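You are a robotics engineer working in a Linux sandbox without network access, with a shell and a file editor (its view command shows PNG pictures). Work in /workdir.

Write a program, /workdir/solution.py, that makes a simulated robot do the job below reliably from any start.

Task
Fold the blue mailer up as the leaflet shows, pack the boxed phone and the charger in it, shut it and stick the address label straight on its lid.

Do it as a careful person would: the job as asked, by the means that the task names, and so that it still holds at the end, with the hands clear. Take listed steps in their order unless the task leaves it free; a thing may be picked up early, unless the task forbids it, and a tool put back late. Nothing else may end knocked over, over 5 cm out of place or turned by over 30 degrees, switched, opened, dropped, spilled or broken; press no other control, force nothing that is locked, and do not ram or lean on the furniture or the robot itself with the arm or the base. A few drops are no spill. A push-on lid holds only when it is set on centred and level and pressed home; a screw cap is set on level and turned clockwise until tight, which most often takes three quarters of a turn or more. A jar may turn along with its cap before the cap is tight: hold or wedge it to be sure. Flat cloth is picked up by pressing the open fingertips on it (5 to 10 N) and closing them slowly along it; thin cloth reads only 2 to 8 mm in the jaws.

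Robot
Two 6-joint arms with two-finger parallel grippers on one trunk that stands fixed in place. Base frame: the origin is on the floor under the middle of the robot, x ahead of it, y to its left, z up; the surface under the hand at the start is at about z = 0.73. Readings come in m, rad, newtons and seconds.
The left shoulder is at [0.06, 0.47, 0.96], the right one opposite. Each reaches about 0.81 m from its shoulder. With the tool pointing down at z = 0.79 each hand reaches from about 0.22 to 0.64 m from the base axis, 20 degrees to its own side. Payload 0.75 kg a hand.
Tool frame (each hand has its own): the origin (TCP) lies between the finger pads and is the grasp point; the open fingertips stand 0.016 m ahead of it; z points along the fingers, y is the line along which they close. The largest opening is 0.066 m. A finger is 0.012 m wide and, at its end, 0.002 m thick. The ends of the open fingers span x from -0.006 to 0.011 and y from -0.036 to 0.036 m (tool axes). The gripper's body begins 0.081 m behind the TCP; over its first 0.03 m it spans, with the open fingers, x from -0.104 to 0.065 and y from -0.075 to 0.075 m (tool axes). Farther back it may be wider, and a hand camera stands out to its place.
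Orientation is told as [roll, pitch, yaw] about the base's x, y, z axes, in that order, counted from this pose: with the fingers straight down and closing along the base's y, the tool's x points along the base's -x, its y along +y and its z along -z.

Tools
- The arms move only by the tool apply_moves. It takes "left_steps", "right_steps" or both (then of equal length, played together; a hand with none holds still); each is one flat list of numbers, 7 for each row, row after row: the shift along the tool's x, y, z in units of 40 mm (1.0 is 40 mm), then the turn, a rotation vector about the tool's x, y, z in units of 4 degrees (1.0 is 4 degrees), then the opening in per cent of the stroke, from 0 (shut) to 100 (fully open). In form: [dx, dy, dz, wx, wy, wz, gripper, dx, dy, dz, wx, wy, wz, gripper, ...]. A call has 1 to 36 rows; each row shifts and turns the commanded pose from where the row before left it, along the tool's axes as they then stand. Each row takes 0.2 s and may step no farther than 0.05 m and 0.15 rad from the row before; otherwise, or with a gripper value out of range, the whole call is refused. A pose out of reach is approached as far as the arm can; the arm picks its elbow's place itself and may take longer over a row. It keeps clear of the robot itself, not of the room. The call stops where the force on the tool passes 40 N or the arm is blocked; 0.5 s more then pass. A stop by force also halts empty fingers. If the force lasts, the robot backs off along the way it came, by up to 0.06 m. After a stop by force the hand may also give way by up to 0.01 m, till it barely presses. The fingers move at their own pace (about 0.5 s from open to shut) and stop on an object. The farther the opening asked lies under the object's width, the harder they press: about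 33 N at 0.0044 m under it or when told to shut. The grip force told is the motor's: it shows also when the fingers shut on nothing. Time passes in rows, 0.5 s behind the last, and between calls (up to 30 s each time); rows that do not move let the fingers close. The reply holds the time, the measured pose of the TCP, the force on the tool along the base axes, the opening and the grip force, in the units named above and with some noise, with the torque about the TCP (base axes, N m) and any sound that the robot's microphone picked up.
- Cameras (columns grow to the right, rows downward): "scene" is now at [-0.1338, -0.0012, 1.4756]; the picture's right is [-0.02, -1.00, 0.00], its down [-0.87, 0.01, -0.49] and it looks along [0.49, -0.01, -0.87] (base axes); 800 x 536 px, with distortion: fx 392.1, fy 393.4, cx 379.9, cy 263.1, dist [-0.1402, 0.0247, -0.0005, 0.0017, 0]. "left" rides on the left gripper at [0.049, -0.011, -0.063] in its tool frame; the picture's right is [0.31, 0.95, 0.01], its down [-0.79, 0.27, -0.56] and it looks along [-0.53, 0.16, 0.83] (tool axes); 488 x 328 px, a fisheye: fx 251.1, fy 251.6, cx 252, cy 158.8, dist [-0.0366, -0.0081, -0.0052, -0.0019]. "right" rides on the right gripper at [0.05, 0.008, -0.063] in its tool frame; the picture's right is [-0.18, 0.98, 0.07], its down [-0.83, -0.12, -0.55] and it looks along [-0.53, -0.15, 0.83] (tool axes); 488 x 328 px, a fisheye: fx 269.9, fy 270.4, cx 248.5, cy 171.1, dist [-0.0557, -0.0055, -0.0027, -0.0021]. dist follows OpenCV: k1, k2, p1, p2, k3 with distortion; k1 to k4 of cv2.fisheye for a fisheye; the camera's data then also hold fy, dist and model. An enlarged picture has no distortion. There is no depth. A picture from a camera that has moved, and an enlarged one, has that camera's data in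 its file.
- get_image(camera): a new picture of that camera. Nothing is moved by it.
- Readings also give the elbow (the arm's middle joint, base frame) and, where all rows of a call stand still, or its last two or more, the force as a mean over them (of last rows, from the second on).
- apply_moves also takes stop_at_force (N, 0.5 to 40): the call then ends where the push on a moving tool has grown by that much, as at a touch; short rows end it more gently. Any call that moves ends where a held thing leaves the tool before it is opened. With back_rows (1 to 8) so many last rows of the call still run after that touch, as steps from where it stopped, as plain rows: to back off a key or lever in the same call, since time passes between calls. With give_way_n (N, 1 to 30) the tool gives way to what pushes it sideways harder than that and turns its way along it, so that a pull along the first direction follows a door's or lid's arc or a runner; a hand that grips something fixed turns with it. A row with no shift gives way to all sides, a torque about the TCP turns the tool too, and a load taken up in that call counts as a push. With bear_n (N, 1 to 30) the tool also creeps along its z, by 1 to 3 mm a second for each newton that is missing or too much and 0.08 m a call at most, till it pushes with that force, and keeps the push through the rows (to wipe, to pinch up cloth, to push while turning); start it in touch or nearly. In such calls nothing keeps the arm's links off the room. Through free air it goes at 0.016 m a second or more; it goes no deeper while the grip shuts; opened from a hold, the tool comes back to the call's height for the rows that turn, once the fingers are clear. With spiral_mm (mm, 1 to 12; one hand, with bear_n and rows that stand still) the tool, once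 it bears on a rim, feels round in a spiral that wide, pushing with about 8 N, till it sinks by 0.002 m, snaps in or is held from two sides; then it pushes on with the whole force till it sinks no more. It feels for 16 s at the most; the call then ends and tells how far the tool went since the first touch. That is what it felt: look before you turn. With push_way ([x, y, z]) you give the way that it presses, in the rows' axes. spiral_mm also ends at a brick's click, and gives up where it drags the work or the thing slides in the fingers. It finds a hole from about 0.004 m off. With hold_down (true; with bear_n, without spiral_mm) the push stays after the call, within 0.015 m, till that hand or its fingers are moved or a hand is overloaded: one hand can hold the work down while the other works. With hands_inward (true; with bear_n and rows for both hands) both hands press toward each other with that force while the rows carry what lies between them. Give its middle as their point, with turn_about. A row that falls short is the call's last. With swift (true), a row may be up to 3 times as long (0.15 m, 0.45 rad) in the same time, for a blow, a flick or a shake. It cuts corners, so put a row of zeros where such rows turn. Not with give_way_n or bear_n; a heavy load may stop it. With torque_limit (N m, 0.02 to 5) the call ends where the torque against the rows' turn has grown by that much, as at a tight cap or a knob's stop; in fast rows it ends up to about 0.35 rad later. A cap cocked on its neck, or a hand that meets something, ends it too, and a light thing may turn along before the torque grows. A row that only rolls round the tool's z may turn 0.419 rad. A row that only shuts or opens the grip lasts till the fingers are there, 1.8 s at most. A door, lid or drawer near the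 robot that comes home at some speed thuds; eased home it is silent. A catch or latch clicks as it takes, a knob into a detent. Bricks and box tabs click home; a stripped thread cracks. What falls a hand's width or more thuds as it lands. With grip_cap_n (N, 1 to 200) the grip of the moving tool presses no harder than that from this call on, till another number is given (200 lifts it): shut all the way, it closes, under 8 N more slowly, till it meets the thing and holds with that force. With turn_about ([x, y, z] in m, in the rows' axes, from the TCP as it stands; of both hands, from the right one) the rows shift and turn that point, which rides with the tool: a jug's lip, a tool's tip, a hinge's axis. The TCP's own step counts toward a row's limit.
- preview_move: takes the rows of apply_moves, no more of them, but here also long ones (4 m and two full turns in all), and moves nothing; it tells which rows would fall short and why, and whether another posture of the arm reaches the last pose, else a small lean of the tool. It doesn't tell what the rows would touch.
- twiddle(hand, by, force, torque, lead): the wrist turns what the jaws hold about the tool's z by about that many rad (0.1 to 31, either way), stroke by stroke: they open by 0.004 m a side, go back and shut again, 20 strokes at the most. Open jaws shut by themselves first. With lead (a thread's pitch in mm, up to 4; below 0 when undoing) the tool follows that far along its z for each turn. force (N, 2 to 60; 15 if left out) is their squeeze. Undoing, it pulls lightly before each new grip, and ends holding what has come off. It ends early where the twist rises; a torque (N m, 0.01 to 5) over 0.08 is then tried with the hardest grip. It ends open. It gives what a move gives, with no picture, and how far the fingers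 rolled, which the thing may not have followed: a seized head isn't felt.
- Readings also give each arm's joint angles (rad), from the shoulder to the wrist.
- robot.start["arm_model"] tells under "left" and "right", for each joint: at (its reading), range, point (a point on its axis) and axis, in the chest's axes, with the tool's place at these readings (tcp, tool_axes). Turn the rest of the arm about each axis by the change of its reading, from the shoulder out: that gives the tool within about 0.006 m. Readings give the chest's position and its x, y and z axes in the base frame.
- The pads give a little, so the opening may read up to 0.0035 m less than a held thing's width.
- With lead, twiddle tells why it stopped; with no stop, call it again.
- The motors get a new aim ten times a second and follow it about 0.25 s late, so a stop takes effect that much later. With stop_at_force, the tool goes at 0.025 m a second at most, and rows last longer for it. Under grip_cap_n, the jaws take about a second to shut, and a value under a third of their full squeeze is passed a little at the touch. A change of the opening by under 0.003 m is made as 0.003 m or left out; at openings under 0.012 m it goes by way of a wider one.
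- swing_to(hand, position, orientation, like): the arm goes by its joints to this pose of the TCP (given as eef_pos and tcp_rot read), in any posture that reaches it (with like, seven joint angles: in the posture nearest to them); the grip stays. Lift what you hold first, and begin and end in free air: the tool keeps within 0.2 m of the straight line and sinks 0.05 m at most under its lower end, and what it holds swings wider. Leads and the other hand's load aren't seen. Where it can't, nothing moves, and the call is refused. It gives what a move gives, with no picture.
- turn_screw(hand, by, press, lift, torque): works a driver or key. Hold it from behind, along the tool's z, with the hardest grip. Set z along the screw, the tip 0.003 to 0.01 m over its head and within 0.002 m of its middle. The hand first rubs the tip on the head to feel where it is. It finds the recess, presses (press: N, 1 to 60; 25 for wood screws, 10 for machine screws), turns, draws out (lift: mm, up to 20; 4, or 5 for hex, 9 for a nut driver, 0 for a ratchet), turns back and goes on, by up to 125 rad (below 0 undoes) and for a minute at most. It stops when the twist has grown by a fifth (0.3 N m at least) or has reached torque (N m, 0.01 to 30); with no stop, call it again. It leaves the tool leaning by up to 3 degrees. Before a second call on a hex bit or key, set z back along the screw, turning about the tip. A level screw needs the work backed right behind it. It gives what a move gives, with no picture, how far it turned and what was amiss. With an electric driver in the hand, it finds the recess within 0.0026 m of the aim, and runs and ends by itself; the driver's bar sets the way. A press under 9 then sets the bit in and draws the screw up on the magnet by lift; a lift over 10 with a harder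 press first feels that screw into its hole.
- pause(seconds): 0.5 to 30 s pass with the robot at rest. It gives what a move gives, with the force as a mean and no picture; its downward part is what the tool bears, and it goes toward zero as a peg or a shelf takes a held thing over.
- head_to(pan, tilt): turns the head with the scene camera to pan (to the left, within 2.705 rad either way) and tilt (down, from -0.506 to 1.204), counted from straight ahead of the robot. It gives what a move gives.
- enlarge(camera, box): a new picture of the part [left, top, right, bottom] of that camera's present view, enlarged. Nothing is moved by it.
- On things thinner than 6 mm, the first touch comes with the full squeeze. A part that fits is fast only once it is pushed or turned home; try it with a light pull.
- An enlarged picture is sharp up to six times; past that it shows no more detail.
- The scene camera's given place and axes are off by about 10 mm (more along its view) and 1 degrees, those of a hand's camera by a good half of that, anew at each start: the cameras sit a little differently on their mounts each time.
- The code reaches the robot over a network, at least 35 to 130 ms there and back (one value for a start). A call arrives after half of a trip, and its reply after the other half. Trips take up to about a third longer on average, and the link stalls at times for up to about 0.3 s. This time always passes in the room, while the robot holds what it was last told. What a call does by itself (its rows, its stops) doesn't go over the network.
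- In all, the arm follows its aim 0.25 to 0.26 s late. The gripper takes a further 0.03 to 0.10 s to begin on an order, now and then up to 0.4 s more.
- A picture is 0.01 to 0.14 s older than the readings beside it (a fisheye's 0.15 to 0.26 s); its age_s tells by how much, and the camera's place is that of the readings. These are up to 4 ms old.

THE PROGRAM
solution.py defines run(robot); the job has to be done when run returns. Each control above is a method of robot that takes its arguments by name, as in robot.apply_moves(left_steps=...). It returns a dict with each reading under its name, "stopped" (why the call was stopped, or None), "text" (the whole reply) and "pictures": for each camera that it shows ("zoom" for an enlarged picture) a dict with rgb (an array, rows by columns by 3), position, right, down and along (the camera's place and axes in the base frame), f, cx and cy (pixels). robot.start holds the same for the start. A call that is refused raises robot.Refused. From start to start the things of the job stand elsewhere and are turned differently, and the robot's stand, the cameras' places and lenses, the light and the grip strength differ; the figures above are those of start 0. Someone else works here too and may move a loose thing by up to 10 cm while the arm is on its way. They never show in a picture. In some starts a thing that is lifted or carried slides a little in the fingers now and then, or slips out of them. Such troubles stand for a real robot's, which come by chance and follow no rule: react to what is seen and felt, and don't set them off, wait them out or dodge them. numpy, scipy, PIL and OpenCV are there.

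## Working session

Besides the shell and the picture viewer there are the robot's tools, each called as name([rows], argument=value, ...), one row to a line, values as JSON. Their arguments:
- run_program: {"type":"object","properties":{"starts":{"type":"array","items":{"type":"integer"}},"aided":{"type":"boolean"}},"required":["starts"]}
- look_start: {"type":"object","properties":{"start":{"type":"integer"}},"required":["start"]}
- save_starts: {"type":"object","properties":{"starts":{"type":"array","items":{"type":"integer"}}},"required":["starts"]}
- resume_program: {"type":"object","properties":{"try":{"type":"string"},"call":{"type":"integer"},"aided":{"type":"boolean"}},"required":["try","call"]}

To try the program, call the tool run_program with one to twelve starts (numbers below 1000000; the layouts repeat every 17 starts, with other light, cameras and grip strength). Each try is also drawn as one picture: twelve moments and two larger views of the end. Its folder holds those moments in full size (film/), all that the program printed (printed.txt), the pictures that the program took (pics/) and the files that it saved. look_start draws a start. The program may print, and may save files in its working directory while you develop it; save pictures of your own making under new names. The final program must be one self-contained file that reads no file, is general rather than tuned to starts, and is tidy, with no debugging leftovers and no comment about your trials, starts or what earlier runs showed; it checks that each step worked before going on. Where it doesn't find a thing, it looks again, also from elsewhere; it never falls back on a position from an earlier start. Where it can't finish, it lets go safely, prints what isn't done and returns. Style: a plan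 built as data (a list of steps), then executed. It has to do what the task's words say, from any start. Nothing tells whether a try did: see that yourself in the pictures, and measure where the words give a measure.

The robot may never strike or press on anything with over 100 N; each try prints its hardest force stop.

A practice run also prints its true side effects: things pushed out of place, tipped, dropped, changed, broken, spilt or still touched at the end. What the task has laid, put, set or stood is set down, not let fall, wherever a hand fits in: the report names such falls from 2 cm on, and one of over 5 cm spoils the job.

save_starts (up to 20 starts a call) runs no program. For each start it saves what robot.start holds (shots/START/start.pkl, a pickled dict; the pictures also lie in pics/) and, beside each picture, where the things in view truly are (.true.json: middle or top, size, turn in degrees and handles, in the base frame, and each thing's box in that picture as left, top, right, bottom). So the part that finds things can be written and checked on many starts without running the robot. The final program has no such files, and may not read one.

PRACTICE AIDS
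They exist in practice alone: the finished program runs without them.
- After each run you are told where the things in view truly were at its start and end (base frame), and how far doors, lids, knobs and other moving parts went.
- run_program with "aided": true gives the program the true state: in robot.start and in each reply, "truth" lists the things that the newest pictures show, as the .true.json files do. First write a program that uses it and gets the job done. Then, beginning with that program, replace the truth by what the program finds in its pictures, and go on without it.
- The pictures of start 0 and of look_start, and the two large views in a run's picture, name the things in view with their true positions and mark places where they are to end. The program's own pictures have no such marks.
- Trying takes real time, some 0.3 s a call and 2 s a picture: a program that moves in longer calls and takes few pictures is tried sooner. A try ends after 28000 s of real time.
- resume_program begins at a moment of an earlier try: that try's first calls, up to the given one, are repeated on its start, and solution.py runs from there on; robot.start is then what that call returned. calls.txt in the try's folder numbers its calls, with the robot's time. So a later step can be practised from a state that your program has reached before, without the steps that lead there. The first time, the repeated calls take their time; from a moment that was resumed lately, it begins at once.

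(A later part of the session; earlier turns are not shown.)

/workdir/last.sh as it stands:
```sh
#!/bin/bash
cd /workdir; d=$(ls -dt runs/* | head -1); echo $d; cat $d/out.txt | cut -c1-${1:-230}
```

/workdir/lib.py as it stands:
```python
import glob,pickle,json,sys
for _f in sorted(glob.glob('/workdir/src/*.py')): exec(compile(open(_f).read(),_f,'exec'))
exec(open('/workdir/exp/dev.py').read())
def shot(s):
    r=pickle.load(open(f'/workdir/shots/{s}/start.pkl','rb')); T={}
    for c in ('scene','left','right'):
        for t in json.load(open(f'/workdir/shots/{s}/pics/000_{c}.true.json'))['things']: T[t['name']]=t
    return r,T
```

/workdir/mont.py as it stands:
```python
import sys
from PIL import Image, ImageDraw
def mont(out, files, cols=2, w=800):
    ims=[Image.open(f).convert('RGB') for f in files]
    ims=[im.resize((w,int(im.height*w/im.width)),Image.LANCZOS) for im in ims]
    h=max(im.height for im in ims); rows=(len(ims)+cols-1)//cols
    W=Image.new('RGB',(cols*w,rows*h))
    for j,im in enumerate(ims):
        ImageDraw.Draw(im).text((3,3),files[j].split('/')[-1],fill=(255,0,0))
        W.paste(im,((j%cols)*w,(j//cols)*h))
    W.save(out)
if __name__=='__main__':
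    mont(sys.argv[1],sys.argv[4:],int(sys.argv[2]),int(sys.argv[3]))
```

```bash
cd /workdir && ./last.sh 300; d=$(ls -dt runs/* | head -1); python3 mont.py pics/a.png 3 480 $(ls $d/pics/*zoom.png | tail -3)
```

```text
runs/029_start8
#113 clamp [114 -37 173] e[ 0.4 -0.5 -0.4] F[ 2 -1 15] q5 1.2 g1.8 68/4 [0.371, 0.001, 0.73] y3 t1
#114 at [ 87 126  25] e[-0.7  2.1  1.2] F[-4  3  2] q5 0.8 g0.0 -1/86/68 [0.371, 0.001, 0.73] y3 t1
#115 30 [ 53 123  38] e[-4.3 -2.3  1.7] F[ 5 -2 -4] q5 0.7 g0.0 1/100/68 [0.329, -0.003, 0.743] y4 t16
#116 70 [ 35 107  47] e[-2.  -1.6  2.7] F[-1  2 -2] q5 0.5 g0.0 1/101/68 [0.327, -0.005, 0.743] y4 t17
#118 110 [31 84 48] e[-0.8 -2.3  2.1] F[-3  4  1] q5 0.6 g0.0 1/85/68 [0.327, -0.005, 0.743] y4 t17
#119 145 [41 62 44] e[-1.6 -2.1  1.7] F[-6  5  2] q5 0.7 g0.0 1/85/68 [0.328, -0.004, 0.748] y4 t22
#120 168 [52 58 39] e[-1.6 -0.   1.1] F[-7  7  4] q5 0.7 g0.0 1/85/68 [0.335, -0.002, 0.754] y3 t29
#123 free [ 25 121  88] e[ 0.5  0.1 -0.2] F[ 4 -4 -2] q5 0.5 g0.0 1/109/68 [0.33, -0.002, 0.75] y3 t24
#134 at [-72 125  36] e[0.4 1.  0.4] F[-2  4  2] q5 0.5 g0.0 -5/89/69 [0.348, 0.005, 0.728] y3 t0
#135 30 [-39 122  37] e[ 0.3 -0.3  1.1] F[-5  4  0] q5 0.5 g0.0 27/90/69 [0.349, 0.004, 0.728] y3 t0
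#136 70 [-24 110  37] e[-0.9 -0.7  1.4] F[-4  5  2] q5 0.5 g0.0 63/90/69 [0.349, 0.004, 0.728] y3 t0
#137 110 [-17  89  36] e[-1.9 -0.1  0.1] F[-3  5  0] q5 0.5 g0.0 106/90/69 [0.349, 0.004, 0.728] y3 t0
#138 145 [-24  70  36] e[-2.9  0.6  0.4] F[-2  6  2] q5 0.6 g0.0 151/90/69 [0.349, 0.004, 0.728] y3 t0
#139 168 [-34  60  37] e[-2.7  0.6  1.1] F[-1  6  2] q5 0.6 g0.0 172/89/69 [0.349, 0.004, 0.728] y3 t0
#141 free [-27 119  80] e[-1.   1.2  0.9] F[ 4 -4 -4] q5 0.6 g0.0 99/89/69 [0.349, 0.004, 0.728] y3 t0
#149 at [ -71 -125   36] e[ 1.2 -1.4 -0.3] F[-3 -2  1] q5 0.5 g0.0 -5/90/69 [0.348, 0.004, 0.728] y3 t0
#150 30 [ -39 -122   37] e[ 0.3 -0.   1.4] F[-5 -3  2] q5 0.5 g0.0 27/90/69 [0.348, 0.004, 0.728] y4 t0
#151 70 [ -23 -108   38] e[0.1 2.7 1.7] F[-4 -4  2] q5 0.5 g0.0 68/90/69 [0.348, 0.004, 0.728] y4 t0
#152 110 [-17 -88  37] e[-1.2  1.8  0.8] F[-3 -6  1] q5 0.5 g0.0 107/90/69 [0.348, 0.005, 0.728] y4 t0
#153 145 [-23 -69  36] e[-1.8  0.6  0.2] F[-2 -5  2] q5 0.6 g0.0 147/90/69 [0.348, 0.005, 0.728] y4 t0
#154 168 [-33 -60  36] e[-2.3 -0.1 -0.1] F[-2 -5  2] q5 0.6 g0.0 169/90/69 [0.348, 0.005, 0.728] y4 t0
#156 free [ -25 -118   78] e[ 0.7 -1.  -1.4] F[ 3  4 -2] q5 0.6 g0.0 97/90/69 [0.348, 0.005, 0.728] y4 t0
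#166 clamp [105  39 150] e[ -9.3   3.4 -23. ] F[-3  2  4] q5 1.1 g1.8 67/15 [0.301, 0.005, 0.749] y3 t24
   STOP 167 stopped in row 10 (right hand): the force on the tool passed its limit at 51 N (the readings are from after the stop); the commanded pose is now the measured one
#167 at [  94 -159   64] e[0. 0. 0.] F[-6 -2  9] q5 0.9 g0.0 -1/109/67 [0.301, 0.005, 0.749] y3 t23
#168 30 [  58 -124   43] e[-0.2  1.7  6.6] F[ 4  2 -4] q5 0.7 g0.0 -1/108/67 [0.301, 0.005, 0.749] y3 t23
#169 70 [  38 -106   53] e[0.1 2.4 8.3] F[ 0  1 -2] q5 0.4 g0.0 -1/85/67 [0.301, 0.005, 0.749] y3 t23
#171 110 [ 37 -84  53] e[3.6 2.3 6.3] F[-2 -4  2] q5 0.5 g0.0 -1/85/67 [0.301, 0.005, 0.749] y3 t23
#172 145 [ 49 -64  50] e[5.1 0.4 7.5] F[-2 -5  2] q5 0.6 g0.0 -1/85/67 [0.301, 0.005, 0.749] y3 t23
#173 168 [ 60 -58  45] e[ 5.4 -0.5  7.2] F[-2 -3  2] q5 0.6 g0.0 -1/85/67 [0.301, 0.005, 0.749] y3 t23
#176 free [  27 -122   92] e[ 0.6 -1.   3.4] F[ 3  2 -3] q5 0.4 g0.0 -1/85/67 [0.301, 0.005, 0.749] y3 t23
#179 ears  L tip[ 67.1  38.9 180.6] e[ 2.9  2.9 -1.3] F[ 4 -4  7] R tip[ -15.4 -189.   133.8] e[-0.3  0.2  3.9] F[ 4  4 -2] FW 85 BW 74 LID 16 TF -2 Lbe 1 Lwg -0 Rfe 97 Rbe -1 Row 1 Rwt 0 Riw 0 Rwg 0 | [0.293, 0.004, 0.73] y5 t1
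CHECKPOINT ears call 179 t 444.3
```

View /workdir/pics/a.png

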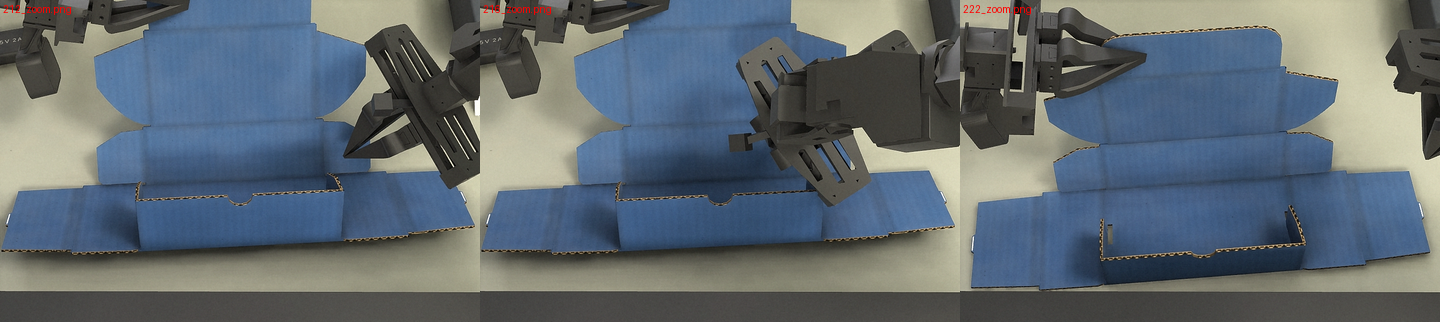

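```bash
cd /workdir && ls && wc -l src/*.py exp/*.py dry.py lib.py
```

```text
__pycache__
build.sh
dry.py
exp
fit1.py
fit2.py
fit3.py
fit4.py
fit5.py
fit6.py
fit7.py
fit8.py
geo0.py
geo1.py
last.sh
lib.py
mkout.py
mont.py
pics
runs
shots
solution.py
src
start0
t1.py
top.py
  121 src/a_base.py
   61 src/b_cam.py
  186 src/c_arms.py
  146 src/d_blank.py
   42 src/e_panels.py
  107 src/g_job.py
   44 exp/blank.py
   16 exp/cal.py
   98 exp/dev.py
   31 exp/e1.py
   21 exp/e10.py
   23 exp/e11.py
   21 exp/e12.py
   20 exp/e13.py
   19 exp/e14.py
   13 exp/e15.py
   17 exp/e16.py
   34 exp/e17.py
   33 exp/e18.py
   32 exp/e19.py
   29 exp/e2.py
   31 exp/e3.py
   30 exp/e4.py
   32 exp/e5.py
   18 exp/e6.py
   35 exp/e7.py
   23 exp/e8.py
   27 exp/e9.py
   25 exp/geo.py
   28 exp/raw.py
   75 dry.py
    8 lib.py
 1446 total
```

```bash
cd /workdir && cat src/a_base.py src/b_cam.py src/c_arms.py
```

```text
import numpy as np
import cv2
from scipy.optimize import least_squares
from scipy.spatial.transform import Rotation

HANDS = ("left", "right")
SIDE = {"left": 1.0, "right": -1.0}
DOWN = np.diag([-1.0, 1.0, -1.0])
EX, EY, EZ = np.eye(3)
TIP = 0.016
STROKE = 0.066


def unit(v):
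    v = np.asarray(v, float)
    return v / np.linalg.norm(v)


def wrap(angle):
    return (angle + np.pi) % (2 * np.pi) - np.pi


def rotv(v):
    return cv2.Rodrigues(np.asarray(v, float))[0]


def turn(axis, degrees):
    return rotv(unit(axis) * np.radians(degrees))


def logv(R):
    return Rotation.from_matrix(R).as_rotvec()


def pose(R=np.eye(3), p=(0, 0, 0)):
    T = np.eye(4)
    T[:3, :3], T[:3, 3] = R, p
    return T


def inv(T):
    return pose(T[:3, :3].T, -T[:3, :3].T @ T[:3, 3])


def apply(T, points):
    return np.asarray(points, float) @ T[:3, :3].T + T[:3, 3]


def twist(x):
    return pose(rotv(x[3:6]), x[:3])


def blend(A, B, s):
    return pose(A[:3, :3] @ rotv(s * logv(A[:3, :3].T @ B[:3, :3])), A[:3, 3] + s * (B[:3, 3] - A[:3, 3]))


def rot_y(a):
    c, s = np.cos(a), np.sin(a)
    return np.array([[c, 0, s], [0, 1, 0], [-s, 0, c]])


def rot_z(a):
    c, s = np.cos(a), np.sin(a)
    return np.array([[c, -s, 0], [s, c, 0], [0, 0, 1]])


UPPER = np.array([0.0596, 0.0, 0.3])
FORE, HAND_LENGTH = 0.3, 0.1997
LIMITS = np.array([[-3.05, 3.05], [-1.81, 1.22], [0.035, 3.1], [-3.05, 3.05], [0.2, 2.19], [-3.05, 3.05]])


def shoulder(hand):
    return np.array([0.06, 0.47 * SIDE[hand], 0.96])


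def forward(hand, q):
    """Pose of the TCP, and each joint's point and axis."""
    s = SIDE[hand]
    R1 = rot_z(-s * q[0])
    R2 = R1 @ rot_y(q[1])
    R3 = R2 @ rot_y(q[2])
    R4 = R3 @ rot_z(-s * q[3])
    R5 = R4 @ rot_y(q[4])
    R6 = R5 @ rot_z(-s * q[5])
    base = shoulder(hand)
    elbow = base + R2 @ UPPER
    wrist = elbow + R3[:, 2] * FORE
    points = np.array([base, base, elbow, wrist, wrist, wrist])
    axes = np.array([-s * EZ, R1[:, 1], R1[:, 1], -s * R3[:, 2], R4[:, 1], -s * R5[:, 2]])
    return pose(R6, wrist + R6[:, 2] * HAND_LENGTH), points, axes


def inverse(hand, T):
    """Joint angles for a TCP pose, with the elbow up and the wrist bent down; None if out of reach."""
    s = SIDE[hand]
    w = T[:3, 3] - T[:3, 2] * HAND_LENGTH - shoulder(hand)
    a, d = np.linalg.norm(UPPER), np.linalg.norm(w)
    if d > a + FORE - 1e-4:
        return None
    bend = np.arctan2(UPPER[0], UPPER[2])
    azimuth = np.arctan2(w[1], w[0])
    q1 = np.arctan2(np.hypot(w[0], w[1]), w[2]) - np.arccos((a * a + d * d - FORE ** 2) / (2 * a * d)) - bend
    q2 = np.pi - np.arccos((a * a + FORE ** 2 - d * d) / (2 * a * FORE)) + bend
    M = (rot_z(azimuth) @ rot_y(q1 + q2)).T @ T[:3, :3]
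    return np.array([-s * azimuth, q1, q2, -s * np.arctan2(M[1, 2], M[0, 2]),
                     np.arccos(np.clip(M[2, 2], -1, 1)), -s * np.arctan2(M[2, 1], -M[2, 0])])


def read_pose(reply, hand):
    return pose(Rotation.from_euler("xyz", reply[hand + "_tcp_rot"]).as_matrix() @ DOWN, reply[hand + "_eef_pos"])


def read_joints(reply, hand):
    return np.delete(reply[hand + "_joint angles"], 2)


def aim(z, x):
    """Tool axes with the fingers along z and the tool's x as near to x as can be."""
    z = unit(z)
    y = unit(np.cross(z, x))
    return np.column_stack([np.cross(y, z), y, z])


class View:
    """One picture with its lens; T is the camera's pose (right, down, along)."""

    def __init__(self, picture):
        self.rgb = np.asarray(picture["rgb"], np.float32)
        axes = np.column_stack([picture[k] for k in ("right", "down", "along")])
        self.T = pose(Rotation.from_matrix(axes).as_matrix(), picture["position"])
        self.f = np.array([picture["f"], picture.get("fy") or picture["f"]], float)
        self.c = np.array([picture["cx"], picture["cy"]], float)
        self.fisheye = picture.get("model") == "fisheye"
        self.k = np.zeros(5) if picture.get("dist") is None else np.asarray(picture["dist"], float)
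        self.size = np.array(self.rgb.shape[1::-1])

    def project(self, points, T=None):
        P = apply(inv(self.T if T is None else T), points)
        k = self.k
        if self.fisheye:
            r = np.hypot(P[..., 0], P[..., 1]) + 1e-12
            t = np.minimum(np.arctan2(r, P[..., 2]), 1.3)
            scale = t * (1 + t ** 2 * (k[0] + t ** 2 * (k[1] + t ** 2 * (k[2] + t ** 2 * k[3])))) / r
            return P[..., :2] * (scale * np.where(t < 1.3, 1, 3))[..., None] * self.f + self.c
        x, y = np.moveaxis(P[..., :2] / np.maximum(P[..., 2:], 1e-3), -1, 0)
        r2 = np.minimum(x * x + y * y, 2.5)
        g = 1 + r2 * (k[0] + r2 * (k[1] + r2 * k[4]))
        return np.stack([x * g + 2 * k[2] * x * y + k[3] * (r2 + 2 * x * x),
                         y * g + 2 * k[3] * x * y + k[2] * (r2 + 2 * y * y)], -1) * self.f + self.c

    def rays(self, pixels):
        """Unit rays in the camera's own axes."""
        K = np.array([[self.f[0], 0, self.c[0]], [0, self.f[1], self.c[1]], [0, 0, 1]])
        pixels = np.asarray(pixels, float).reshape(-1, 1, 2)
        if self.fisheye:
            flat = cv2.fisheye.undistortPoints(pixels, K, self.k)
        else:
            flat = cv2.undistortPointsIter(pixels, K, self.k, None, None, (cv2.TERM_CRITERIA_COUNT, 20, 0))
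        rays = np.column_stack([flat[:, 0], np.ones(len(flat))])
        return rays / np.linalg.norm(rays, axis=1, keepdims=True)

    def on_plane(self, pixels, z, T=None):
        T = self.T if T is None else T
        rays = self.rays(pixels) @ T[:3, :3].T
        return T[:3, 3] + rays * ((z - T[2, 3]) / np.minimum(rays[:, 2:], -0.02))

    def inside(self, pixels, margin=3):
        return ((pixels >= margin) & (pixels <= self.size - 1 - margin)).all(-1)


def sample(image, pixels):
    pixels = np.asarray(pixels, np.float32)
    return cv2.remap(image, pixels[..., 0], pixels[..., 1], cv2.INTER_LINEAR, borderMode=cv2.BORDER_REPLICATE)


def blueness(rgb):
    return np.minimum(rgb[..., 2] - 0.5 * (rgb[..., 0] + rgb[..., 1]), 3.0 * (rgb[..., 2] - rgb[..., 1]))


def blue_mask(rgb):
    rgb = cv2.GaussianBlur(rgb, (0, 0), 1.0)
    return blueness(rgb) > 0.24 * rgb[..., 2] + 6


class Trouble(Exception):
    pass


def gravity_load(hand, q):
    T, points, axes = forward(hand, q)
    load = np.zeros(6)
    for mass, centre, n in ((0.8, 0.4 * points[1] + 0.6 * points[2], 2), (0.9, 0.4 * points[2] + 0.6 * points[3], 3),
                            (0.8, points[3] + 0.08 * T[:3, 2], 6)):
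        arm = centre - points[:n]
        load[:n] += 9.81 * mass * (arm[:, 0] * axes[:n, 1] - arm[:, 1] * axes[:n, 0])
    return load


class Aim:
    """A true pose of the TCP, and the force (base axes) that the hand is to exert at a point of the tool."""

    def __init__(self, T, force=(0, 0, 0), at=(0, 0, TIP), opening=None):
        self.T, self.force, self.at, self.opening = T, np.array(force, float), np.array(at, float), opening

    def toward(self, other, s, change):
        mixed = attitude(self.T) + s * change
        R = rotv([*mixed[:2], 0]) @ rot_z(mixed[2]) @ DOWN
        point = (1 - s) * apply(self.T, other.at) + s * apply(other.T, other.at)
        return Aim(pose(R, point - R @ other.at), (1 - s) * self.force + s * other.force, other.at)


def attitude(T):
    """The hand's lean, as a level rotation vector, and its spin."""
    axis = np.cross(-EZ, T[:3, 2])
    tilt = axis / (np.linalg.norm(axis) + 1e-12) * np.arccos(np.clip(-T[2, 2], -1, 1))
    return np.array([*tilt[:2], yaw_of(rotv(-tilt) @ T[:3, :3] @ DOWN)])


class Arm:
    """What is known of one arm: its command, the errors of its encoders and camera, and its lag."""

    LAG = np.array([[0.7, -3, 0, -1.2], [-1, -9.3, 3.2, -1.4], [-2.2, -5.5, 2.3, -1],
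                    [-0.8, -3.5, 6, -1.2], [-1, -5.5, -2, -2], [1, -4, 0, 0]]) / 1000
    LAG_SPREAD = np.array([[1, 1.5, 0.01, 0.01], [3, 4, 0.6, 0.5], [3, 3, 0.8, 0.6],
                           [1.5, 2, 3, 1], [1.5, 2, 3, 1], [1.5, 2, 0.01, 0.01]]) / 1000

    STIFFNESS = np.array([160.0, 190.0, 400.0, 64.0, 128.0, 20.0])

    def __init__(self, hand):
        self.hand = hand
        self.strain = np.zeros(6)
        self.offsets = np.zeros(6)
        self.mount = np.zeros(6)
        self.way = np.zeros(6)
        self.lag = self.LAG.copy()
        self.lags_seen = []
        self.opening = STROKE
        self.command = self.goal = self.q = None

    def lag_terms(self, q, way):
        load = gravity_load(self.hand, q)
        return np.column_stack([np.ones(6), way, load, way * np.abs(load - 0.8 * self.strain * self.STIFFNESS)])

    def learn_lag(self, reply):
        q = inverse(self.hand, read_pose(reply, self.hand))
        asked = inverse(self.hand, self.command)
        if q is None or asked is None or abs(q[4]) < 0.3:
            return
        self.lags_seen.append((self.lag_terms(self.q, self.way), q - asked))
        terms, seen = (np.array(x) for x in zip(*self.lags_seen))
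        for j in range(6):
            weight = (np.abs(terms[:, j, 1]) > 0.99) / 0.003
            A = np.vstack([terms[:, j] * weight[:, None], np.diag(1 / self.LAG_SPREAD[j])])
            b = np.concatenate([seen[:, j] * weight, self.LAG[j] / self.LAG_SPREAD[j]])
            self.lag[j] = np.linalg.lstsq(A, b, rcond=None)[0]

    def turn_to(self, T):
        """The change of attitude that leads to T within the range of the wrist."""
        change = attitude(T) - attitude(self.goal.T)
        q = inverse(self.hand, T)
        roll = 0 if q is None else SIDE[self.hand] * (q[5] - self.q[5])
        change[2] = roll + wrap(change[2] - roll)
        return change

    def command_for(self, goal):
        """Advance to this aim and give the pose that has to be commanded for it."""
        q = inverse(self.hand, goal.T)
        if q is None or (q - self.offsets < LIMITS[:, 0]).any() or (q - self.offsets > LIMITS[:, 1]).any():
            raise Trouble(f"the {self.hand} hand can't reach {np.round(goal.T[:3, 3] * 1000)} {q}")
        _, points, axes = forward(self.hand, q)
        strain = (np.cross(apply(goal.T, goal.at) - points, goal.force) * axes).sum(1) / self.STIFFNESS
        self.way = np.clip(self.way + (q + strain - self.q - self.strain) / 0.002, -1, 1)
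        self.q, self.goal, self.strain = q, goal, strain
        return forward(self.hand, q + strain - self.offsets - (self.lag_terms(q, self.way) * self.lag).sum(1))[0]


class Body:
    """Moves the hands along true poses and takes pictures with true camera poses."""

    def __init__(self, robot):
        self.robot = robot
        self.reply = robot.start
        self.arms = {hand: Arm(hand) for hand in HANDS}
        self.head_error = np.zeros(6)
        self.sounds = []

    def call(self, name, **arguments):
        self.reply = getattr(self.robot, name)(**arguments)
        return self.reply

    def joints(self, hand):
        coarse = read_joints(self.reply, hand)
        fine = inverse(hand, read_pose(self.reply, hand))
        return fine if fine is not None and np.abs(fine - coarse).max() < 0.01 else coarse

    def where(self, hand):
        return forward(hand, self.joints(hand) + self.arms[hand].offsets)[0]

    def resync(self, hand):
        arm = self.arms[hand]
        arm.command = read_pose(self.reply, hand)
        arm.q, arm.goal = self.joints(hand) + arm.offsets, Aim(self.where(hand))
        arm.way, arm.strain = np.zeros(6), np.zeros(6)

    def swing(self, hand, T):
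        arm = self.arms[hand]
        before = self.joints(hand) + arm.offsets
        arm.q = inverse(hand, T)
        arm.way = np.sign(arm.q - before)
        arm.command = arm.command_for(Aim(T))
        self.call("swing_to", hand=hand, position=arm.command[:3, 3].tolist(), like=np.insert(arm.q, 2, 0).tolist(),
                  orientation=Rotation.from_matrix(arm.command[:3, :3] @ DOWN).as_euler("xyz").tolist())

    def move(self, paths, step=0.03, grip=None, rest=0, **options):
        """Follow the waypoints of one or both hands; gives the reason of a stop, or None."""
        paths = {hand: [path] if isinstance(path, Aim) else path for hand, path in paths.items()}
        arms = [self.arms[hand] for hand in paths]
        for hand, opening in (grip or {}).items():
            self.arms[hand].opening = opening
        rows = {hand: [] for hand in paths}

        for i in range(max(map(len, paths.values())) + rest):
            starts, ends = [arm.goal for arm in arms], [path[min(i, len(path) - 1)] for path in paths.values()]
            turns = [arm.turn_to(B.T) for arm, B in zip(arms, ends)]
            n = 1 + int(max(max(np.linalg.norm(apply(B.T, B.at) - apply(A.T, B.at)) / step,
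                                np.linalg.norm(change) / min(0.135, 0.03 + 8 * step),
                                np.linalg.norm(B.force - A.force) / 6) for A, B, change in zip(starts, ends, turns)))
            openings = [(arm.opening, arm.opening if B.opening is None else B.opening) for arm, B in zip(arms, ends)]
            paces = np.array([0.5] + [1] * (n - 1) + [0.5, 0.2] if n > 1 and step > 0.01 else [1] * n)
            for s in np.cumsum(paces) / paces.sum():
                for arm, (a, b) in zip(arms, openings):
                    arm.opening = np.clip(a + (b - a) * s, 0, STROKE)
                old = [arm.command for arm in arms]
                new = [arm.command_for(A.toward(B, s, change)) for arm, A, B, change in zip(arms, starts, ends, turns)]
                parts = 1 + int(max(max(np.linalg.norm(B[:3, 3] - A[:3, 3]) / 0.049,
                                        np.linalg.norm(logv(A[:3, :3].T @ B[:3, :3])) / 0.149)
                                    for A, B in zip(old, new)))
                for arm, A, B in zip(arms, old, new):
                    for part in range(1, parts + 1):
                        D = inv(arm.command) @ blend(A, B, part / parts)
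                        arm.command = blend(A, B, part / parts)
                        rows[arm.hand].append([*D[:3, 3] / 0.04, *np.degrees(logv(D[:3, :3])) / 4,
                                               100 * arm.opening / STROKE])
        for first in range(0, len(rows[arms[0].hand]), 36):
            steps = {hand + "_steps": np.ravel(rows[hand][first:first + 36]).tolist() for hand in rows}
            stopped = self.call("apply_moves", **steps, **options)["stopped"]
            if stopped:
                for hand in paths:
                    self.resync(hand)
                return stopped
        return None

    def look(self, camera, box=None):
        if box is None:
            view = View(self.robot.get_image(camera=camera)["pictures"][camera])
        else:
            view = View(self.robot.enlarge(camera=camera, box=[int(v) for v in box])["pictures"]["zoom"])
        view.camera, view.told = camera, view.T
        if camera in HANDS:
            view.q, view.told = self.joints(camera), inv(read_pose(self.reply, camera)) @ view.T
        view.T = self.camera_pose(view)
        return view

    def camera_pose(self, view):
        if view.camera == "scene":
            return view.told @ twist(self.head_error)
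        arm = self.arms[view.camera]
        return forward(view.camera, view.q + arm.offsets)[0] @ view.told @ twist(arm.mount)
```

```bash
cd /workdir && cat src/d_blank.py src/e_panels.py src/g_job.py
```

```text
from scipy import ndimage
CARD = 0.003
HALF_OUTLINE = np.array([
    (-99, 0), (-100.5, 5.5), (-104.5, 9.5), (-110, 11), (-110, 90), (-108.3, 90), (-106.8, 112.3), (-92.1, 136.8),
    (-58, 136.8), (-54.7, 133), (-54.7, 91), (-53, 91), (-53, 152.3), (-49.2, 152.3), (-49, 159), (-45.9, 215.1),
    (-11, 215.1), (11, 215.1), (45.9, 215.1), (49, 159), (49.2, 152.3), (53, 152.3), (53, 91), (54.7, 91), (54.7, 133),
    (58, 136.8), (92.1, 136.8), (106.8, 112.3), (108.3, 90), (110, 90), (110, 82.5), (111.5, 82.5), (115.3, 94.6),
    (121.4, 105.4), (131.2, 115.3), (142.5, 124.3), (155.5, 131.8), (185.5, 131.8), (203.2, 82.9), (209.5, 82.9),
    (209.5, 77.7), (241.5, 77.7), (249.6, 75.5), (256.4, 70.6), (261, 63.5), (262.6, 56), (262.6, 0)]) / 1000
OUTLINE = np.vstack([HALF_OUTLINE, HALF_OUTLINE[-2:0:-1] * [1, -1]])


def outline_samples():
    points, along = [], []
    for a, b in zip(OUTLINE, np.roll(OUTLINE, -1, 0)):
        length, (x, y) = np.linalg.norm(b - a), np.abs(a + b) / 2
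        if length < 0.006 or x < 0.002 or (0.052 < x < 0.056 and y < 0.125):
            continue
        n = max(1, int((length - 0.003) / 0.004))
        for s in 0.0015 + (np.arange(n) + 0.5) / n * (length - 0.003):
            points.append([*a + (b - a) * s / length, CARD])
            along.append([*(b - a) / length, 0])
    return np.array(points), np.array(along), np.cross(EZ, along)


RIM, RIM_ALONG, RIM_OUT = outline_samples()


def outline_distance_map():
    filled = cv2.fillPoly(np.zeros((1000, 1000), np.uint8), [np.round(OUTLINE * 1000 + 500).astype(np.int32)], 1)
    filled = cv2.morphologyEx(filled, cv2.MORPH_CLOSE, np.ones((3, 3), np.uint8))
    return (ndimage.distance_transform_edt(1 - filled) - ndimage.distance_transform_edt(filled)) / 1000


OUTLINE_DISTANCE = outline_distance_map()


def flat_pose(x, y, z, yaw):
    return pose(rot_z(yaw), (x, y, z))


def yaw_of(T):
    return np.arctan2(T[1, 0], T[0, 0])


def find_blank(view, z):
    """Rough pose of the flat blank from the blue in a picture, and the share of it that was seen."""
    cell, half = 0.004, 75
    xs, ys = np.arange(-0.25, 1.05, cell), np.arange(-0.8, 0.8, cell)
    pixels = view.project(np.stack([*np.meshgrid(xs, ys), np.full((len(ys), len(xs)), z)], -1))
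    blue = sample(blue_mask(view.rgb).astype(np.float32), pixels) * view.inside(pixels)
    best = (-1, None)
    for yaw in np.radians(np.arange(-180, 180, 3)):
        corners = np.round(OUTLINE @ rot_z(yaw)[:2, :2].T / cell + half).astype(np.int32)
        shape = cv2.fillPoly(np.zeros((2 * half + 1,) * 2, np.float32), [corners], 1)
        scores = cv2.matchTemplate(blue, 2 * shape - cv2.dilate(shape, np.ones((9, 9))), cv2.TM_CCORR) / shape.sum()
        _, score, _, (i, j) = cv2.minMaxLoc(scores)
        if score > best[0]:
            best = (score, flat_pose(xs[i + half], ys[j + half], z, yaw))
    return best[1], best[0]


def rim_edges(view, T, reach):
    """Where the blank's rim really shows near where a camera at T (in the blank's frame) should see it."""
    at = view.project(RIM, T)
    tangent = view.project(RIM + 1e-4 * RIM_ALONG, T) - at
    normal = tangent[:, ::-1] * [-1, 1] / (np.linalg.norm(tangent, axis=1, keepdims=True) + 1e-12)
    normal *= np.sign((normal * (view.project(RIM + 1e-4 * RIM_OUT, T) - at)).sum(1, keepdims=True))
    steps = np.arange(-reach - 4, reach + 4.01, 0.5)
    colours = sample(view.rgb, at[:, None] + steps[:, None] * normal[:, None])
    blue = blueness(colours)
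    fall = -ndimage.gaussian_filter1d(blue, 2, axis=1, order=1)
    i, k = np.arange(len(at)), fall[:, 8:-8].argmax(1) + 8
    a, b, c = fall[i, k - 1], fall[i, k], fall[i, k + 1]
    shift = steps[k] + 0.5 * np.clip(0.5 * (a - c) / (a - 2 * b + c - 1e-9), -1, 1)
    good = (view.inside(at, 8) & (blue[i, k - 6] > 0.2 * colours[i, k - 6, 2] + 6) & (b >= np.maximum(a, c))
            & (blue[i, k + 7] < 0.5 * blue[i, k - 6]) & (colours[i, k + 8, 0] > 1.3 * colours[i, k - 6, 0] + 10))
    return RIM[good], (at + normal * shift[:, None])[good], normal[good]


def edge_errors(view, T, edges):
    points, pixels, normals = edges
    return ((view.project(points, T) - pixels) * normals).sum(1)


def match_blank(view, blank):
    """The blank's rim as this picture shows it, or None if it doesn't show enough of it."""
    T = inv(blank) @ view.T
    mask = cv2.morphologyEx(blue_mask(view.rgb).astype(np.uint8), cv2.MORPH_CLOSE, np.ones((3, 3), np.uint8))
    contours = [c[:, 0] for c in cv2.findContours(mask, cv2.RETR_EXTERNAL, cv2.CHAIN_APPROX_NONE)[0]
                if cv2.contourArea(c) > 1500]
    if not contours:
        return None
    pixels = np.vstack(contours)[::3]
    beside = cv2.dilate(view.rgb[..., 0], np.ones((9, 9), np.uint8))[pixels[:, 1], pixels[:, 0]]
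    pixels = pixels[view.inside(pixels) & (beside > 1.4 * np.median(view.rgb[..., 0][mask > 0]) + 15)]
    if len(pixels) < 40:
        return None
    rays = view.rays(pixels)
    scale = [0.01] * 3 + [0.05] * 3

    def off_outline(x):
        C = T @ twist(x)
        way = rays @ C[:3, :3].T
        far = (CARD - C[2, 3]) / np.minimum(way[:, 2], -0.05)
        hits = (C[:3, 3] + way * far[:, None]) * 1000 + 500
        off = ndimage.map_coordinates(OUTLINE_DISTANCE, [hits[:, 1], hits[:, 0]], order=1, mode="nearest")
        return np.concatenate([off / far * view.f[0] * np.sqrt(np.abs(way[:, 2])), x[:3] / 0.003, x[3:] / 0.02])

    x = np.zeros(6)
    for tolerance in (25, 10, 3, 1):
        x = least_squares(off_outline, x, loss="cauchy", f_scale=tolerance, x_scale=scale, max_nfev=25).x
    T = T @ twist(x)
    for reach in (5, 3, 2):
        edges = rim_edges(view, T, reach)
        if len(edges[0]) < 40:
            return None
        fit = least_squares(lambda x: edge_errors(view, T @ twist(x), edges), np.zeros(6), loss="cauchy",
                            f_scale=0.6, x_scale=scale, max_nfev=25)
        T = T @ twist(fit.x)
    good = np.abs(fit.fun) < 1.2
    return tuple(part[good] for part in edges) if good.mean() > 0.75 else None


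def calibrate(body, sightings, blank):
    """Fit the encoders' offsets, the cameras' seats and the blank's pose to all pictures of the blank."""
    spread = np.concatenate([np.radians([0.7, 0.5, 0.6, 2.5, 1.5, 1.5]), [0.005] * 3, np.radians([0.5] * 3)] * 2
                            + [[0.008] * 3, np.radians([0.8] * 3)])

    def take(x):
        for i, hand in enumerate(HANDS):
            body.arms[hand].offsets, body.arms[hand].mount = x[12 * i:12 * i + 6], x[12 * i + 6:12 * i + 12]
        body.head_error = x[24:30]
        return flat_pose(*x[30:])

    def errors(x):
        back = inv(take(x))
        return np.concatenate([edge_errors(view, back @ body.camera_pose(view), edges) / 2
                               for view, edges in sightings] + [x[:30] / spread])

    now = np.concatenate([part for arm in body.arms.values() for part in (arm.offsets, arm.mount)]
                         + [body.head_error, blank[:3, 3], [yaw_of(blank)]])
    fit = least_squares(errors, now, x_scale=0.01, max_nfev=15)
    return take(fit.x), 2 * np.median(np.abs(fit.fun[:-30]))


def mm(*values):
    return np.array(values, float) / 1000


def both_halves(*half):
    return [*half, *((x, -y) for x, y in half[::-1])]


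def panel_table():
    """Each panel's parent, a point and the direction of its crease, and its corners, all in the flat blank."""
    table = {
        "floor": (None, (0, 0), EX, both_halves((-51.5, 93.4), (51.5, 93.4))),
        "front": ("floor", (-51.5, 0), EY, both_halves((-99, 0), (-102.2, 7.8), (-110, 11), (-110, 90), (-51.5, 90))[1:]),
        "back": ("floor", (51.5, 0), -EY, both_halves((51.5, 90), (110, 90))),
        "lid": ("back", (110.4, 0), -EY, both_halves((110.4, 82.5), (209.5, 82.5))),
        "flap": ("lid", (209.5, 0), -EY, both_halves((209.5, 77.7), (241.5, 77.7), (249.6, 75.5), (256.4, 70.6),
                                                     (261, 63.5), (262.6, 56)))}
    ear = [(54.7, 90), (54.7, 133), (58, 136.8), (92.1, 136.8), (106.8, 112.3), (108.3, 90)]
    for side, s in SIDE.items():
        for name, parent, y, corners in (
                ("front ear", "front", 90, [(-x, y) for x, y in ear[::-1]]), ("back ear", "back", 90, ear),
                ("outer", "floor", 93.4, [(-53, 93.4), (-53, 152.3), (53, 152.3), (53, 93.4)]),
                ("top", side + " outer", 152.3, [(-49.2, 152.3), (-49, 159), (49, 159), (49.2, 152.3)]),
                ("inner", side + " top", 159, [(-49, 159), (-45.9, 215.1), (45.9, 215.1), (49, 159)]),
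                ("wing", "lid", 82, [(111.5, 82), (115.3, 94.6), (121.4, 105.4), (131.2, 115.3), (142.5, 124.3),
                                     (155.5, 131.8), (185.5, 131.8), (203.5, 82)])):
            table[f"{side} {name}"] = (parent, (0, s * y), s * EX, [(x, s * y) for x, y in corners][::int(s)])
    return {name: (parent, mm(*pivot, 1.5), axis, mm(*corners)) for name, (parent, pivot, axis, corners) in table.items()}


PANELS = panel_table()


def panel_pose(name, angles):
    """Carries points of the flat blank to where they are with the creases at these angles (degrees)."""
    parent, pivot, axis, _ = PANELS[name]
    if parent is None:
        return np.eye(4)
    R = rotv(axis * np.radians(angles.get(name, 0)))
    return panel_pose(parent, angles) @ pose(R, pivot - R @ pivot)


MIRROR = np.diag([1.0, -1.0, 1.0, 1.0])


def lean(azimuth, tilt, spin):
    """Tool axes of a hand that leans by tilt toward azimuth; spin is where its camera's side points when upright."""
    a = np.radians(azimuth)
    return turn((-np.sin(a), np.cos(a), 0), tilt) @ rot_z(np.radians(spin + 180)) @ DOWN


class Job:
    def __init__(self, body):
        self.body = body
        self.box = None
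        self.angles = {}

    def at(self, hand, tip, axes, opening=0, finger=0, force=(0, 0, 0), on=np.eye(4)):
        """An aim in the box's frame (mm), written for the left hand and mirrored for the right one."""
        point = mm(2, finger * opening / 2, 16)
        T = on @ pose(axes, mm(*tip) - axes @ point)
        force = on[:3, :3] @ force
        if hand == "right":
            T, point, force = MIRROR @ T @ MIRROR, point * [1, -1, 1], force * [1, -1, 1]
        return Aim(self.box @ T, self.box[:3, :3] @ force, point, opening / 1000)

    def go(self, hand, *aims, step=30, **options):
        return self.body.move({hand: list(aims)}, step=step / 1000, **options)

    def both(self, *makers, step=30, **options):
        return self.body.move({hand: [make(hand) for make in makers] for hand in HANDS}, step=step / 1000, **options)

    def hold(self, hand, x, y, axes, force=26, opening=0, via=(0, 0, 60)):
        def tips(z, force=0):
            return self.at(hand, (x, y, z), axes, opening, force=(0, 0, -force))

        self.go(hand, self.at(hand, np.add((x, y, 0), via), axes, opening), tips(8))
        self.go(hand, tips(3), tips(2, force), step=4)

    def let_go(self, hand, way=(0, 0, 60)):
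        T = self.body.arms[hand].goal.T
        self.go(hand, Aim(T), Aim(pose(p=self.box[:3, :3] @ (mm(*way) * [1, SIDE[hand], 1])) @ T), step=20)

    def drag(self, goal, force=10):
        def tips(z, force=0):
            return lambda hand: self.at(hand, (20, 125, z), lean(90, 5, 90), force=(0, 0, -force))

        self.both(tips(80), tips(8))
        self.both(tips(3), tips(2, force), step=4)
        paths = {}
        for hand, arm in self.body.arms.items():
            A, T = arm.goal, goal @ inv(self.box) @ arm.goal.T
            push = A.force + 0.5 * force * unit(T[:3, 3] - A.T[:3, 3])
            paths[hand] = [Aim(A.T, push, A.at), Aim(T, push, A.at), Aim(T, A.force, A.at)]
        self.box = goal
        self.body.move(paths, step=0.008)
        self.both(tips(3), tips(80), step=20)

    def prise(self, hand, edge, azimuth, sway, spin, top, gap=5):
        """Pin the card behind a crease with one finger, and tip the panel's edge up with the other."""
        out = rot_z(np.radians(azimuth))[:, 0]
        crease, pin = np.cross(out, EZ), np.array([*edge, 0.0]) - (66 - gap) * out
        axes = turn(crease, -3) @ lean(azimuth + 90, sway, spin)

        def jaws(angle, z, force=0, span=66, shut=False):
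            aim = self.at(hand, pin + z * EZ, turn(crease, angle) @ axes, span, -np.sign(axes[:, 1] @ out), (0, 0, -force))
            aim.opening *= not shut
            return aim

        span = 63 - gap
        self.go(hand, jaws(0, 60), jaws(0, 9))
        self.go(hand, jaws(0, 3), jaws(0, 2, 14), step=4)
        self.go(hand, jaws(0, 2, 14, span, True), grip={hand: 0}, grip_cap_n=7, rest=5)
        self.go(hand, jaws(0, 2, 14, span, True), jaws(top, 2, 14, span, True), step=5, grip_cap_n=13)
        note(self, hand, 'prised', *self.watch)
        span = 1000 * self.body.reply[hand + "_grip_width"]
        self.go(hand, jaws(top, 3, 0, span, True), step=5)
        self.go(hand, jaws(top, 10), jaws(top, 20), grip={hand: STROKE}, step=10, grip_cap_n=200)
        self.go(hand, jaws(0, 70))

    def on_wing(self, hand, wing, back=0, lid=0, opening=0, off=0):
        return self.at(hand, (176, 110 + off, 1.5), lean(90, 90, 0), opening,
                       on=panel_pose("left wing", {"left wing": wing, "back": back, "lid": lid}))

    def clamp(self, hand, y=52, press=14):
        """Hold the box by its front wall."""
        def jaws(z, opening, force=0):
            return self.at(hand, (-52, y + 0.33 * (z - 22), z), lean(90, 18, 270), opening, force=(0, 0, -force))

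        self.go(hand, jaws(85, 36), jaws(22, 24), step=20)
        self.go(hand, jaws(22, 8), jaws(22, 0), jaws(22, 0), jaws(22, 0), jaws(22, 0, press), step=5)

    def unclamp(self, hand):
        T = self.body.arms[hand].goal.T
        self.go(hand, Aim(T), Aim(T, opening=0.016), rest=2, step=5)
        self.go(hand, Aim(T @ pose(p=mm(0, 0, -80))), step=20)

    def on_flap(self, hand, back, lid=0, opening=0, off=0, press=0):
        return self.at(hand, (234 + 0.18 * off, 36 + off, 1.5), turn(EZ, -10) @ lean(90, 90, 0), opening,
                       force=(-press, 0, 0), on=panel_pose("flap", {"back": back, "lid": lid}))

    def clamp_flap(self, hand, back, press=14):
        now = self.angles["back"], self.angles["lid"]
        self.go(hand, self.on_flap(hand, *now, 50, 65), self.on_flap(hand, *now, 50), step=20)
        self.go(hand, self.on_flap(hand, *now, 20), self.on_flap(hand, *now, 8), self.on_flap(hand, *now), rest=2)
        self.go(hand, self.on_flap(hand, *now, press=press), self.on_flap(hand, back, press=press), step=10)
        self.angles.update(back=back, lid=0)
```

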